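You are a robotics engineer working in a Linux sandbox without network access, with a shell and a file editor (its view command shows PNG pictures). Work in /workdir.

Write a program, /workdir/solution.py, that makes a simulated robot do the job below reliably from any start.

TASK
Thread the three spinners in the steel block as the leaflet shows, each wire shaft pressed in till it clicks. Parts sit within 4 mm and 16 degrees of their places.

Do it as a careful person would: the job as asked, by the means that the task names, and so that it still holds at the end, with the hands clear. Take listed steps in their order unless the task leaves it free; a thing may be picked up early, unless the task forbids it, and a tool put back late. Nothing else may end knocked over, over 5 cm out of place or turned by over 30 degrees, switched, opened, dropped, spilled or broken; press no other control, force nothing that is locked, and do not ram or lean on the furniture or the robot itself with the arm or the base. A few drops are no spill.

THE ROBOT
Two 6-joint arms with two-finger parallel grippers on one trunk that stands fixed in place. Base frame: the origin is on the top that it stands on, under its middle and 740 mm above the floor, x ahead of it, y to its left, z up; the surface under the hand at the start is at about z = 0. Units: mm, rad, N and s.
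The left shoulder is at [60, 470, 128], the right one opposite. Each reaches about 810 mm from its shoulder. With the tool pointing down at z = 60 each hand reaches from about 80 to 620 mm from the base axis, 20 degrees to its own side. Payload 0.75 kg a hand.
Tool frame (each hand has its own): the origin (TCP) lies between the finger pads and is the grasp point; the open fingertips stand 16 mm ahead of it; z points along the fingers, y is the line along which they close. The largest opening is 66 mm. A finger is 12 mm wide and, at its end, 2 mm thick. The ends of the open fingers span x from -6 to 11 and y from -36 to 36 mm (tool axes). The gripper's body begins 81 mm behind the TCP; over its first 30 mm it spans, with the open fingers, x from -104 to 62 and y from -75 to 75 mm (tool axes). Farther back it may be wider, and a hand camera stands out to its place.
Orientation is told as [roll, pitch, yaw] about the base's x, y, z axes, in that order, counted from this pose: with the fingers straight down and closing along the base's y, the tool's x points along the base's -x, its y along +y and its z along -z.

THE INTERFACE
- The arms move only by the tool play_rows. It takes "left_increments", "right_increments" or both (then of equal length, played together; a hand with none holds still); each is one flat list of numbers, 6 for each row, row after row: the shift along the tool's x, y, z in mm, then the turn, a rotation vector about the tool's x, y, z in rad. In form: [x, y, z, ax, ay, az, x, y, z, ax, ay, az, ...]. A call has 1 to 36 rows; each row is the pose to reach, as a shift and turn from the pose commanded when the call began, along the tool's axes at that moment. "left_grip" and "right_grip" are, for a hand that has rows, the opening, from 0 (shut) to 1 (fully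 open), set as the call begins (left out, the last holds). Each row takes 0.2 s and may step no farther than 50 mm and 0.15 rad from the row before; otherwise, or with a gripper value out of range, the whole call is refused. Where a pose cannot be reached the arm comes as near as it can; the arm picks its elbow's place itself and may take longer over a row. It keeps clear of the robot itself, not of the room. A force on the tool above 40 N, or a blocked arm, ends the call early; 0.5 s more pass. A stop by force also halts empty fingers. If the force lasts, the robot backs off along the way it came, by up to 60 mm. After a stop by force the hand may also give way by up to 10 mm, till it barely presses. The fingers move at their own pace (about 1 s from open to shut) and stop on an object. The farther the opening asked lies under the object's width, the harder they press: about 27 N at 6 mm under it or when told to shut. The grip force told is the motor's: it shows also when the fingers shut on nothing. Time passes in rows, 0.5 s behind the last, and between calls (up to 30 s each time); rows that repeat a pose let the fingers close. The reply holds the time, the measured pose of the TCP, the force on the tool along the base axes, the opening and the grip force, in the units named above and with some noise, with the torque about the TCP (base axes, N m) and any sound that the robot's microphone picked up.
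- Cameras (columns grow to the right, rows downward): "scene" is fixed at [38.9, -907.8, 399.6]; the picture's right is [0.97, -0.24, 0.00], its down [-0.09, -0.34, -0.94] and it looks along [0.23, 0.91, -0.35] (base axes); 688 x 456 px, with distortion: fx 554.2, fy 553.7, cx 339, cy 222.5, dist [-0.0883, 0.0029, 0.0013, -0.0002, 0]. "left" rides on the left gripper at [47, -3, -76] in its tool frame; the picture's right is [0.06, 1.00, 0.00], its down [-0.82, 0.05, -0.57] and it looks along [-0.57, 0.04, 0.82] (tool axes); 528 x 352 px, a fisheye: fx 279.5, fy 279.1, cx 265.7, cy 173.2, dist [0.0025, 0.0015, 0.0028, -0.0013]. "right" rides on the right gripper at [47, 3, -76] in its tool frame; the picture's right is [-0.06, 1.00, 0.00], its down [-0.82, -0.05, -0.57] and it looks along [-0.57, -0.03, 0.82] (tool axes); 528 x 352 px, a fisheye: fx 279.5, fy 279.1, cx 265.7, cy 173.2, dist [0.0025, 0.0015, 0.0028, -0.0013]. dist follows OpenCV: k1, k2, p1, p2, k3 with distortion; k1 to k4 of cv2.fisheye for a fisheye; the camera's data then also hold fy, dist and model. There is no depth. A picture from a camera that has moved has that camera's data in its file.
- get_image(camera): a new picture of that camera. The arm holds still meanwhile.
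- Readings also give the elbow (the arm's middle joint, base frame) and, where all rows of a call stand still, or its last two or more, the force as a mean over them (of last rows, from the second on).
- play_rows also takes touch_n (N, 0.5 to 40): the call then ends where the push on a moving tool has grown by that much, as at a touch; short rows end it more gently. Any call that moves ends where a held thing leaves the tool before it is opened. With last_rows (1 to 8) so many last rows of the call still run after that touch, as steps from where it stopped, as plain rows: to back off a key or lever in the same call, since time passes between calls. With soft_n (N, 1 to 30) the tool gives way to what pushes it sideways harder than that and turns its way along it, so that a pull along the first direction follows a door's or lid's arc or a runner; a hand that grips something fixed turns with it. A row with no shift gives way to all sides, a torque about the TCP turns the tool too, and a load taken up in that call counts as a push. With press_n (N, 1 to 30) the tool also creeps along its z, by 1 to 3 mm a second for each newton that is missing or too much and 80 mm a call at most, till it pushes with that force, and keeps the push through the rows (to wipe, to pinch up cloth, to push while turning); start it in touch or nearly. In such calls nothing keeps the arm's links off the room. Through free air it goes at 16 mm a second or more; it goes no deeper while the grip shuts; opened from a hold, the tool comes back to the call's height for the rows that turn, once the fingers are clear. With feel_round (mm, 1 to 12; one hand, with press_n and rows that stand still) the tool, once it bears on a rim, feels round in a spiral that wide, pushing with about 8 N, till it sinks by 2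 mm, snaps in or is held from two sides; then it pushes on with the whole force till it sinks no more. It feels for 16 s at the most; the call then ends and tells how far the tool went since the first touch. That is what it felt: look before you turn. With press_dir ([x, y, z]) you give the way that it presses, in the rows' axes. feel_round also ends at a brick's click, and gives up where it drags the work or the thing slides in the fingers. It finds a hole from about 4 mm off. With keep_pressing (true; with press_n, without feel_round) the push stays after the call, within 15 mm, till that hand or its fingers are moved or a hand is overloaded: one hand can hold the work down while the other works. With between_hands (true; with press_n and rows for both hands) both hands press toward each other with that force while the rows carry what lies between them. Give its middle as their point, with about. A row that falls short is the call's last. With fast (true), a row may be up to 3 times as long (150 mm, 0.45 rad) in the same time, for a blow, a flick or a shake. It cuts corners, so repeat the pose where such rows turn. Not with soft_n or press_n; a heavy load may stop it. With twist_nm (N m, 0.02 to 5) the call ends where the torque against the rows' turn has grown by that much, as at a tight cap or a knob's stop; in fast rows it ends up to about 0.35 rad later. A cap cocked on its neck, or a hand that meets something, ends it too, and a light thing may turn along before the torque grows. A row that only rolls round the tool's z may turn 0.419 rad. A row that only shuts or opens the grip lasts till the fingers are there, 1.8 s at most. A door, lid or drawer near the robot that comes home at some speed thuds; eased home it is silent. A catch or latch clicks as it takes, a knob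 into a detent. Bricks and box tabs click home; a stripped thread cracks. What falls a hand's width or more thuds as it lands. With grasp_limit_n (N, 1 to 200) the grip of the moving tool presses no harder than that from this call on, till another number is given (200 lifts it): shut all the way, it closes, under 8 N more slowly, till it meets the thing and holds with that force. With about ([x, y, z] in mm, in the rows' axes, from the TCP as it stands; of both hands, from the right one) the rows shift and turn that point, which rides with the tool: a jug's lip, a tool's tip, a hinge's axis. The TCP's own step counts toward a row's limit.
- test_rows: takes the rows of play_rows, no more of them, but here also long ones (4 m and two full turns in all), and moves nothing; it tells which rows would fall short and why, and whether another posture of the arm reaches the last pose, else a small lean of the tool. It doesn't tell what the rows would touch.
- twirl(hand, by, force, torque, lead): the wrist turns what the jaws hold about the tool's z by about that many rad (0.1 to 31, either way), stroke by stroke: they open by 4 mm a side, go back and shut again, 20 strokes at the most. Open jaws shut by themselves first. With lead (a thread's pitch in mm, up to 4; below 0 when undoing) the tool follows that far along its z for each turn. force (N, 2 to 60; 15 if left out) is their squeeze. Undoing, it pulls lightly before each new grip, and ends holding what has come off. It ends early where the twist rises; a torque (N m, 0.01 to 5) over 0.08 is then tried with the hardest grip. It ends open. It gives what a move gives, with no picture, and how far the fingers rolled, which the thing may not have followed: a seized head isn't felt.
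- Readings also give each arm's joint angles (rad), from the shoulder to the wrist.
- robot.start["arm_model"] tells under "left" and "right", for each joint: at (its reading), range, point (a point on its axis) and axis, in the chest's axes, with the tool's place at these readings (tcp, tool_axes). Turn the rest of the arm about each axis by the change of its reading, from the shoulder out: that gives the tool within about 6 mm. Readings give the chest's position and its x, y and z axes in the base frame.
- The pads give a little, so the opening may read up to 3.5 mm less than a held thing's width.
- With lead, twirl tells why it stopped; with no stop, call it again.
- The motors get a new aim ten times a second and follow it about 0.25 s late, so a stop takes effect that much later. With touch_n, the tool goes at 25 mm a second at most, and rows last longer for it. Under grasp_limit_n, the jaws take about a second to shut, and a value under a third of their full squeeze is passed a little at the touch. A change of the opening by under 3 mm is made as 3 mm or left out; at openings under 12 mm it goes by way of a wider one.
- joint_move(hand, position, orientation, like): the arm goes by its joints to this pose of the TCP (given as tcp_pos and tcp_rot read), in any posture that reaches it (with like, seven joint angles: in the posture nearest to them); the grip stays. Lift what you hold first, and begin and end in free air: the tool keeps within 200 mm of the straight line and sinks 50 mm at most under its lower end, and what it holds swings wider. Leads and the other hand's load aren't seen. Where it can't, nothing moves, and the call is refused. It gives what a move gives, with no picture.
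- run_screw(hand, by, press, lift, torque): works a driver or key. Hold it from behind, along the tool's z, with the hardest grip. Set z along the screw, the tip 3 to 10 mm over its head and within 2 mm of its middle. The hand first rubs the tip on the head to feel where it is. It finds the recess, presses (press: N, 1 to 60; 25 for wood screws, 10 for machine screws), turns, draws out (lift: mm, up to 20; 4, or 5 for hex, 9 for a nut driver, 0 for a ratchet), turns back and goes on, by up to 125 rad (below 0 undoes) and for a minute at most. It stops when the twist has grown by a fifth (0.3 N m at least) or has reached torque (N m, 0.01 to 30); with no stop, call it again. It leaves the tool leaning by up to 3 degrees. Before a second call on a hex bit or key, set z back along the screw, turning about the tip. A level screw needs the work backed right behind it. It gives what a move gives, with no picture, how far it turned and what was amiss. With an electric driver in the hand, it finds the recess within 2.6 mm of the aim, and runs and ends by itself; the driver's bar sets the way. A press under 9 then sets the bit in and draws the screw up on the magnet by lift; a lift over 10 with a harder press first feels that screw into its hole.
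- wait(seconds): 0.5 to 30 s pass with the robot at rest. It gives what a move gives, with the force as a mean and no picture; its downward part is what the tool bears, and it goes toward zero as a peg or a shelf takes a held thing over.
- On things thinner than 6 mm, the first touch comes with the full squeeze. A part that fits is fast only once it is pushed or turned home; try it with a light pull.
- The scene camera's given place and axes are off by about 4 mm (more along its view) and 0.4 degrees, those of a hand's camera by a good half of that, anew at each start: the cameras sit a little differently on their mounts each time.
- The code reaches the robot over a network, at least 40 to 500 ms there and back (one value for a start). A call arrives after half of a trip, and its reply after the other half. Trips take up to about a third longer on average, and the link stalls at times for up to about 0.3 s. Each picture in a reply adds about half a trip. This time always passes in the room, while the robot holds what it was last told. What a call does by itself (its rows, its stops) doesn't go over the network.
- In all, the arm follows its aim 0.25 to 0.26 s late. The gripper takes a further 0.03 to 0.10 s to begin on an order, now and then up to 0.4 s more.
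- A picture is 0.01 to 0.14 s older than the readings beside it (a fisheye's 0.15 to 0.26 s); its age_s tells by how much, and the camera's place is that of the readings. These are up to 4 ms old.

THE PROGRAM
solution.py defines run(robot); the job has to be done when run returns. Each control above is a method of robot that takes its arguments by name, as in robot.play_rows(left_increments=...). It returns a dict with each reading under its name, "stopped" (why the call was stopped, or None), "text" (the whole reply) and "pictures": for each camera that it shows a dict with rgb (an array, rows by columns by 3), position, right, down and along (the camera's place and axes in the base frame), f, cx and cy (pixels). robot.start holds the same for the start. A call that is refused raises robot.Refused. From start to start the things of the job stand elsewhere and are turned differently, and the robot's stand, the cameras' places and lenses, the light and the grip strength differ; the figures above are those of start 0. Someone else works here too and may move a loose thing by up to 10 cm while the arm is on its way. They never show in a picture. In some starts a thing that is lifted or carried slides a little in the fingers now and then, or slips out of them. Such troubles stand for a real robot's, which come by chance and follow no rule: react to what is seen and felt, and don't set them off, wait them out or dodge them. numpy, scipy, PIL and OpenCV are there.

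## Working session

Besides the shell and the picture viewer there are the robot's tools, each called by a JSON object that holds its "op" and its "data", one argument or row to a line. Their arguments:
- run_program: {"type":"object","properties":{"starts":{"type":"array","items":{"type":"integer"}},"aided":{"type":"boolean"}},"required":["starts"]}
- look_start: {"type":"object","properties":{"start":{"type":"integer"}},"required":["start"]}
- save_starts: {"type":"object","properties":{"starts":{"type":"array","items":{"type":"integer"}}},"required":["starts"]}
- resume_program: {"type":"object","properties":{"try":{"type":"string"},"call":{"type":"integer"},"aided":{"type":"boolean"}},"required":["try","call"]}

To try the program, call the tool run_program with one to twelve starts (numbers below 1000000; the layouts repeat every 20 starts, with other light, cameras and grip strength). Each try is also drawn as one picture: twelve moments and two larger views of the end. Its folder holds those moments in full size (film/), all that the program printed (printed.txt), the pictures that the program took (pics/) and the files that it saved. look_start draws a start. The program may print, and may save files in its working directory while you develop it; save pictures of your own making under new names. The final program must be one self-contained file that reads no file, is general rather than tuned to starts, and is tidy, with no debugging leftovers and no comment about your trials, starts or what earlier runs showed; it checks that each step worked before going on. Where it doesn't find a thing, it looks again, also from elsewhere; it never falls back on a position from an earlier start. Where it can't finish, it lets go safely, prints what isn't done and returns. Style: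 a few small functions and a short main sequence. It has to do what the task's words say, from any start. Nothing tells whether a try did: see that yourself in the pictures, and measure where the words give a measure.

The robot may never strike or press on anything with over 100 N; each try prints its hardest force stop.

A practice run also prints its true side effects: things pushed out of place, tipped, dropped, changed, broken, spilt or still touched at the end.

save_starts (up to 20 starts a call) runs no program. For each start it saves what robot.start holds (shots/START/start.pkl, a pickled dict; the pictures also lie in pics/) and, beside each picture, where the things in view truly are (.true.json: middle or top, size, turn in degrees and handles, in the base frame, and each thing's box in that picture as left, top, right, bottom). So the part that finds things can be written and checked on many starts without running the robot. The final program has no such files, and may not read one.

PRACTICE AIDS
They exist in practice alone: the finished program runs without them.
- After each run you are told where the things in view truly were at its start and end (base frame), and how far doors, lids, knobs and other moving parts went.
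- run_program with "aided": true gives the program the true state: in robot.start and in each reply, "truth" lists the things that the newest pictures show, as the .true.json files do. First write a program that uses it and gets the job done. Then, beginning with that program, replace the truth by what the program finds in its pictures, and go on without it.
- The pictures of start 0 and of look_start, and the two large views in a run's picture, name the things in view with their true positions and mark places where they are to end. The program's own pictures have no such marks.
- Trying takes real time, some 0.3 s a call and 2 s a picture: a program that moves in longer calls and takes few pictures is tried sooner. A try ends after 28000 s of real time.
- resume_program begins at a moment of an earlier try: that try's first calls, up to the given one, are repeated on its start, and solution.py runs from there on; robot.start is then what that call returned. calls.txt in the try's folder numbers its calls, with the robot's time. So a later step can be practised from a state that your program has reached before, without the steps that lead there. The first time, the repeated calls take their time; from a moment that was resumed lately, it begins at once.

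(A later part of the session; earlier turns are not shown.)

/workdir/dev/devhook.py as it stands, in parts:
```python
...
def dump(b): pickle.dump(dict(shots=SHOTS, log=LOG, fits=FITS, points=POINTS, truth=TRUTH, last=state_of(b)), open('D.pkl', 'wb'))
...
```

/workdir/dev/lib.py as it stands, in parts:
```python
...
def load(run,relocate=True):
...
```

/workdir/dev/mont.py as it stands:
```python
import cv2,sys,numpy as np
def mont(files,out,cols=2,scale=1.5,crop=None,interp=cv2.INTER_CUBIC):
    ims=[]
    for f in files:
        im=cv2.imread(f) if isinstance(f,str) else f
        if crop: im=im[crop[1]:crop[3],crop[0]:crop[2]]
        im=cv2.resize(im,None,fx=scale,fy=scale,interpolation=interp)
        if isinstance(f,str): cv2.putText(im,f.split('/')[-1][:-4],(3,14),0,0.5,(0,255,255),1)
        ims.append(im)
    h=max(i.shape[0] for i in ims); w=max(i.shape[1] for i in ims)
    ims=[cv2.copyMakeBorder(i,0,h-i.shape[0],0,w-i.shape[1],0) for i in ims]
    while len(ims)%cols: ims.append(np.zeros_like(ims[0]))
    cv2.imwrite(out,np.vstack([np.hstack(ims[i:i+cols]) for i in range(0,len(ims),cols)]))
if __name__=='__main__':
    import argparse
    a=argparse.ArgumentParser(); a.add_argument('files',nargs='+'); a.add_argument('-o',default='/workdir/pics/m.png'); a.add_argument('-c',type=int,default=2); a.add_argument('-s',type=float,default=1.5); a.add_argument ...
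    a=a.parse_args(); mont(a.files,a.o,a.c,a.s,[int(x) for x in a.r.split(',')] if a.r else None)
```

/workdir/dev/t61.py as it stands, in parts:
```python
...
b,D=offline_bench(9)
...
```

```bash
cd /workdir/dev && export OPENBLAS_NUM_THREADS=1 && cat > t99.py <<'E'
from lib import *
import os
np.set_printoptions(precision=0,suppress=True)
L={}
for run in sorted(os.listdir('/workdir/runs')):
    if run[:3] in ('047','055'):
        S=pickle.load(open(f'/workdir/runs/{run}/D.pkl','rb'))['points'][0]; L[int(run.split('start')[1])%20]=S
pickle.dump(L,open('layouts.pkl','wb'))
h=lambda R:np.degrees(np.arctan2(R[1,0],R[0,0]))
for k in sorted(L):
    S=L[k]; lf=S['leaflet']; foot=lf['middle']-100*lf['axes'][:,0]
    print(k,len(S['loose']),'block',S['block'][1][:2],round(h(S['block'][2])),'L',S['boards'][-1][1][:2],round(h(S['boards'][-1][2])),'R',S['boards'][1][1][:2],round(h(S['boards'][1][2])),'leaflet',foot[:2],round(h(lf['axes'])))
E
python3 t99.py; cat m14.py m15.py m16.py m17.py | head -150
```

```text
0 19 block [ 315.   68.] 4 L [ 347.  254.] 2 R [ 315. -324.] 18 leaflet [ 505.   76.] 3
1 19 block [340. -20.] -67 L [ 353.  258.] -9 R [ 297. -306.] 21 leaflet [510. -88.] 0
2 19 block [ 317.   43.] -24 L [ 303.  303.] -1 R [ 223. -268.] 10 leaflet [ 468.   30.] -1
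3 19 block [296.  -7.] -135 L [ 324.  267.] 2 R [ 284. -249.] 4 leaflet [516. -80.] 0
4 19 block [318. -46.] 140 L [ 347.  255.] -4 R [ 257. -294.] 7 leaflet [481. -41.] 2
5 18 block [ 241.  111.] 164 L [ 305.  297.] -1 R [ 248. -242.] 27 leaflet [ 459.   79.] 4
6 19 block [252. -10.] 176 L [ 308.  306.] 0 R [ 222. -229.] 3 leaflet [ 443.    8.] 4
7 19 block [ 309.   57.] -164 L [ 363.  308.] -3 R [ 294. -221.] -26 leaflet [ 513.   20.] 3
8 19 block [ 316.   51.] 13 L [ 293.  245.] 4 R [ 225. -267.] 23 leaflet [467.  -1.] -1
9 19 block [329.  -7.] 166 L [ 334.  231.] 7 R [ 309. -312.] -5 leaflet [ 506.   21.] -2
10 19 block [ 396.   42.] 74 L [ 365.  299.] 1 R [ 341. -227.] 2 leaflet [ 500.   23.] 0
11 19 block [266. -59.] -156 L [ 316.  252.] -1 R [ 329. -272.] -2 leaflet [476. -16.] -2
12 19 block [ 282.   20.] 122 L [ 254.  296.] 0 R [ 289. -230.] -1 leaflet [ 417.   36.] 0
13 19 block [ 338.   44.] -23 L [ 350.  306.] 9 R [ 271. -190.] 13 leaflet [ 500.   22.] 0
14 19 block [304. -25.] 165 L [ 388.  255.] -2 R [ 294. -257.] -27 leaflet [ 516.   23.] 1
15 19 block [ 345.   23.] 147 L [ 350.  261.] 2 R [ 324. -287.] 0 leaflet [500. -20.] -3
16 19 block [297. -62.] 177 L [ 378.  230.] 0 R [ 325. -269.] 6 leaflet [520. -42.] 0
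17 19 block [343. -15.] 15 L [ 323.  248.] 6 R [ 286. -248.] 6 leaflet [ 501.   31.] 1
18 19 block [373. -20.] -116 L [ 330.  263.] -12 R [ 337. -286.] -7 leaflet [474. -18.] -1
19 19 block [ 257.   14.] -43 L [ 303.  250.] -3 R [ 286. -267.] -1 leaflet [ 431. -111.] 1

CORNER = np.array([9.5, 0, 16.0])
def run(robot):
    bench = Bench((Hand(robot, 'left'), Hand(robot, 'right')))
    def tell(*w):
        truth = robot.get_image(camera='scene')['truth']
        note('   ', *w, 'op', hand.opening, 'F', hand.force, hand.reply['left_moment'], [(t['name'][-6:], t['centre'], t.get('tilt')) for t in truth if 'centre' in t and t['centre'][1] > 100 and t['centre'][1] < 240])
    try:
        if not resumed(robot, bench): get_ready(bench)
        checkpoint(bench); hand = bench.hands[0]
        thing = max([t for t in bench.loose if t.shape is WEIGHT], key=lambda t: t.p[2])
        grasp = look_and_plan(bench, plan_grasp(bench, hand, thing, lambda held: 10 * abs(held.axis[0] + 0.77)), lambda held: 0.0)
        heading = np.radians(30); ahead = about(2, heading)[:, 0]
        def pose(lean, reach, height):
            R = tool_axes(heading, np.radians(lean)); return np.r_[thing.p[:2], 12 + height] + reach * ahead - R @ CORNER, R
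        hand.grip(26, 4); tell('start', thing.p)
        p, R = pose(58, 17, 3); bench.room(hand).travel(hand.arm.inverse(p - 30 * R[:, 2], R))
        for stroke in range(3):
            hand.home_in(p, R, -R[:, 2], (17, 9, 4, 0) if stroke == 0 else (6, 3, 0), 0.9)
            hand.line(*pose(58, 17, -10), step=2, learn=False); tell('pressed', hand.pose[0] - pose(58, 17, 0)[0])
            hand.grip(0, 6, grasp_limit_n=200); tell('shut')
            grip_at = R.T @ (13 * UP - 17 * ahead)
            for lean in (54, 50, 46, 42, 38):
                reach = -(tool_axes(heading, np.radians(lean)) @ grip_at) @ ahead
                hand.line(*pose(lean, reach, -10), step=1, learn=False); tell('lean', lean, '%.1f' % np.degrees(np.arccos(-hand.pose[1][2, 2])), hand.pose[0] - pose(lean, reach, 0)[0])
            hand.grip(26, 4); hand.line(*pose(38, reach, 5), step=3, learn=False); tell('open')
            hand.line(p - 8 * R[:, 2], R, step=3)
        hand.line(p - 30 * R[:, 2], R); tell('end')
    except Exception: note(traceback.format_exc()); print(traceback.format_exc()[-600:])
    finally: dump(bench)

FINGERTIPS = np.array([2.25, 0, 16])
def arm_balls(arm, q):
    """Balls that fill an arm and its gripper in this posture."""
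    p, R, elbow, wrist = arm.forward(q)
    points = np.vstack([solid.edges(20) for solid in GRIPPER])
    points = points[np.unique(points // 22, axis=0, return_index=True)[1]]
    return np.vstack([rod(arm.shoulder, elbow, 70, 50), rod(elbow, wrist, 60, 50),
                      np.c_[p + points @ R.T, np.interp(points[:, 2], (-80, 16), (24, 12))]])
def hold_board(bench, grasp, board):
    """Presses the other hand's fingertips on a board beside a planned grasp; tells whether there was a way."""
    hand, taker = bench.other(grasp.hand), grasp.hand.arm
    room = bench.room(hand)
    room.balls = np.vstack([room.balls] + [arm_balls(taker, taker.inverse(grasp.p + rise * UP, grasp.R)) for rise in (0, 30, 60)])
    spots = board.at(grid(np.arange(-90, 91, 15), np.arange(-75, 76, 15), BOARD_TOP))
    far, R = np.linalg.norm(spots - grasp.p, axis=1), tool_axes(*np.radians(grid(np.arange(0, 360, 20), (20, 35, 50, 60))).T)
    j, k = grid(np.flatnonzero((far < 110) & (far > 55)), np.arange(len(R))).astype(int).T
    p = spots[j] - R[k] @ FINGERTIPS
    low, high = (hand.arm.inverse(p + rise * UP, R[k]) for rise in (9, 40))
    cost = far[j] / 8 + np.maximum(room_cost(room, low, 0.0), room_cost(room, high, 0.0)) + hand.arm.strain(low)
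    best = np.nan_to_num(cost, nan=np.inf, posinf=np.inf).argmin()
    note(' hold', spots[j[best]], 'far %.0f cost %.1f' % (far[j[best]], cost[best]), 'slant %.0f' % np.degrees(np.arccos(-R[k[best], 2, 2])))  #D
    if not np.isfinite(cost[best]):
        return False
    hand.grip(0, 6)
    bench.room(hand).travel(high[best])
    for rise in (20, 10, 3):
        hand.line(p[best] + rise * UP, R[k[best]], step=4, learn=rise > 10)
    hand.bear_down(27)
    note('  holding', hand.pose[0] - p[best], hand.force)  #D
    return True
def run(robot):
    bench = Bench((Hand(robot, 'left'), Hand(robot, 'right')))
    def tell(*w):
        truth = robot.get_image(camera='scene')['truth']
        note('   ', *w, 'op', hand.opening, 'F', hand.force, hand.pose[0] - p, [(t['name'][-6:], t['centre'], t.get('tilt')) for t in truth if 'centre' in t and t['centre'][1] > 100 and t['centre'][1] < 240])
    try:
        if not resumed(robot, bench): get_ready(bench)
        checkpoint(bench); hand = bench.hands[0]
        thing = max([t for t in bench.loose if t.shape is WEIGHT], key=lambda t: t.p[2])
        lean50 = lambda held: 10 * abs(held.axis[0] + 0.77)
        grasp = look_and_plan(bench, plan_grasp(bench, hand, thing, lean50), lean50)
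        park(bench, hand)
        assert hold_board(bench, grasp, bench.boards[-1])
        helper = bench.hands[1]
        def room(h, but=None, _room=bench.room):
            r = _room(h, but); n = len(Room(h, helper).balls); r.balls = np.vstack([arm_balls(helper.arm, helper.joints), r.balls[n:]]); return r
        bench.room = room
        hand.held = close_on(bench, grasp); p, R = hand.pose; tell('shut', grasp)
        pivot = thing.p + 7 * UP
        axes = dict(across=unit(np.cross(R[:, 1], UP)), closing=R[:, 1], upright=UP)
        for pull in (10, 16):
            for name, axis in axes.items():
                for k in range(2):
                    angles = np.radians(14 if name != 'upright' else 25) * np.sin(np.arange(1, 49) * np.pi / 8)
                    T = turn(angles[:, None] * axis)
                    path = hand.arm.inverse(pivot + pull * UP + T @ (p - pivot), T @ R)
                    if not hand.arm.allows(path, 0).all(): note('limits', name); break
                    hand.follow(path, learn=False); tell(pull, name)
                if hand.pose[0][2] > p[2] + pull - 3: break
        hand.line(p, R, step=2, learn=False); hand.grip(26, 4); tell('end')
    except Exception: note(traceback.format_exc()); print(traceback.format_exc()[-600:])
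    finally: dump(bench)

FINGERTIPS = np.array([2.25, 0, 16])
def arm_balls(arm, q):
    """Balls that fill an arm and its gripper in this posture."""
    p, R, elbow, wrist = arm.forward(q)
    points = np.vstack([solid.edges(20) for solid in GRIPPER])
    points = points[np.unique(points // 22, axis=0, return_index=True)[1]]
    return np.vstack([rod(arm.shoulder, elbow, 70, 50), rod(elbow, wrist, 60, 50),
                      np.c_[p + points @ R.T, np.interp(points[:, 2], (-80, 16), (24, 12))]])
def hold_board(bench, grasp, board):
    """Presses the other hand's fingertips on a board beside a planned grasp; tells whether there was a way."""
    hand, taker = bench.other(grasp.hand), grasp.hand.arm
    room = bench.room(hand)
    room.balls = np.vstack([room.balls] + [arm_balls(taker, taker.inverse(grasp.p + rise * UP, grasp.R)) for rise in (0, 30, 60)])
    spots = board.at(grid(np.arange(-90, 91, 15), np.arange(-75, 76, 15), BOARD_TOP))
    far, R = np.linalg.norm(spots - grasp.p, axis=1), tool_axes(*np.radians(grid(np.arange(0, 360, 20), (20, 35, 50, 60))).T)
    j, k = grid(np.flatnonzero((far < 110) & (far > 55)), np.arange(len(R))).astype(int).T
    p = spots[j] - R[k] @ FINGERTIPS
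    low, high = (hand.arm.inverse(p + rise * UP, R[k]) for rise in (9, 40))
    cost = far[j] / 8 + np.maximum(room_cost(room, low, 0.0), room_cost(room, high, 0.0)) + hand.arm.strain(low)
    best = np.nan_to_num(cost, nan=np.inf, posinf=np.inf).argmin()
    note(' hold', spots[j[best]], 'far %.0f cost %.1f' % (far[j[best]], cost[best]), 'slant %.0f' % np.degrees(np.arccos(-R[k[best], 2, 2])))  #D
    if not np.isfinite(cost[best]):
        return False
    hand.grip(0, 6)
    bench.room(hand).travel(high[best])
    for rise in (20, 10, 3):
        hand.line(p[best] + rise * UP, R[k[best]], step=4, learn=rise > 10)
    hand.bear_down(27)
    note('  holding', hand.pose[0] - p[best], hand.force)  #D
    return True
def run(robot):
    bench = Bench((Hand(robot, 'left'), Hand(robot, 'right')))
    def tell(*w):
        truth = robot.get_image(camera='scene')['truth']
        note('   ', *w, 'op', hand.opening, 'F', hand.force, hand.pose[0] - p, [(t['name'][-6:], t['centre'], t.get('tilt')) for t in truth if 'centre' in t and t['centre'][1] > 100 and t['centre'][1] < 240])
    try:
        if not resumed(robot, bench): get_ready(bench)
        checkpoint(bench); hand = bench.hands[0]
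        thing = max([t for t in bench.loose if t.shape is WEIGHT], key=lambda t: t.p[2])
        lean50 = lambda held: 10 * abs(held.axis[0] + 0.77)
        grasp = look_and_plan(bench, plan_grasp(bench, hand, thing, lean50), lean50)
        board = bench.boards[-1]; way = unit((board.at((-70, -62, 0)) - thing.p) * [1, 1, 0]); note('way', way, board.at((-70, -62, 0)) - thing.p)
        grasp.R = tool_axes(np.radians(25), np.radians(45)); grasp.p = thing.p + 6 * UP - grasp.R @ (2.5, 0, 9)
        park(bench, hand)
        assert hold_board(bench, grasp, bench.boards[-1])
        helper = bench.hands[1]
        def room(h, but=None, _room=bench.room):
            r = _room(h, but); n = len(Room(h, helper).balls); r.balls = np.vstack([arm_balls(helper.arm, helper.joints), r.balls[n:]]); return r
        bench.room = room
        hand.held = close_on(bench, grasp); p, R = hand.pose; tell('shut', grasp)
        pivot = thing.p + 7 * UP; axis = np.cross(UP, way); J = hand.arm.jacobian(hand.joints); rest = hand.aim
        for push in (6, 12, 18, 24, 30):
            aim = rest + (push * way + 3 * UP) @ J[:3] / JOINT_STIFFNESS
            hand.send([(hand.aim + aim) / 2, aim, aim, aim]); tell('push', push)
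            for amp in (8, 16):
                T = turn(np.radians(amp) * np.sin(np.arange(1, 33) * np.pi / 8)[:, None] * axis)
```

```bash
cd /workdir && ls && cat build.sh && wc -l src/* && diff -r src src_055 && echo same
```

```text
__pycache__
build.sh
dev
pics
runs
shots
solution.py
src
src_032
src_033
src_041
src_042
src_046
src_053
src_055
src_hold
start0
tab.py
#!/bin/bash
# ./build.sh [devmain.py]  -> solution.py ; lines that end in #D are for development only
cd /workdir
if [ -n "$1" ]; then cat src/[0-8]*.py dev/devhook.py "$1" > solution.py; else cat src/[0-9]*.py | grep -v '#D$' > solution.py; fi
python3 -m py_compile solution.py && wc -l solution.py
   127 src/10_kin.py
   117 src/20_cam.py
   183 src/30_hand.py
   109 src/40_calib.py
   199 src/50_room.py
   436 src/55_shapes.py
    17 src/58_recipe.py
    35 src/60_survey.py
   118 src/62_finding.py
   102 src/64_bench.py
   246 src/66_plan.py
   261 src/70_picking.py
   195 src/72_threading.py
   144 src/80_job.py
  2289 total
same
```

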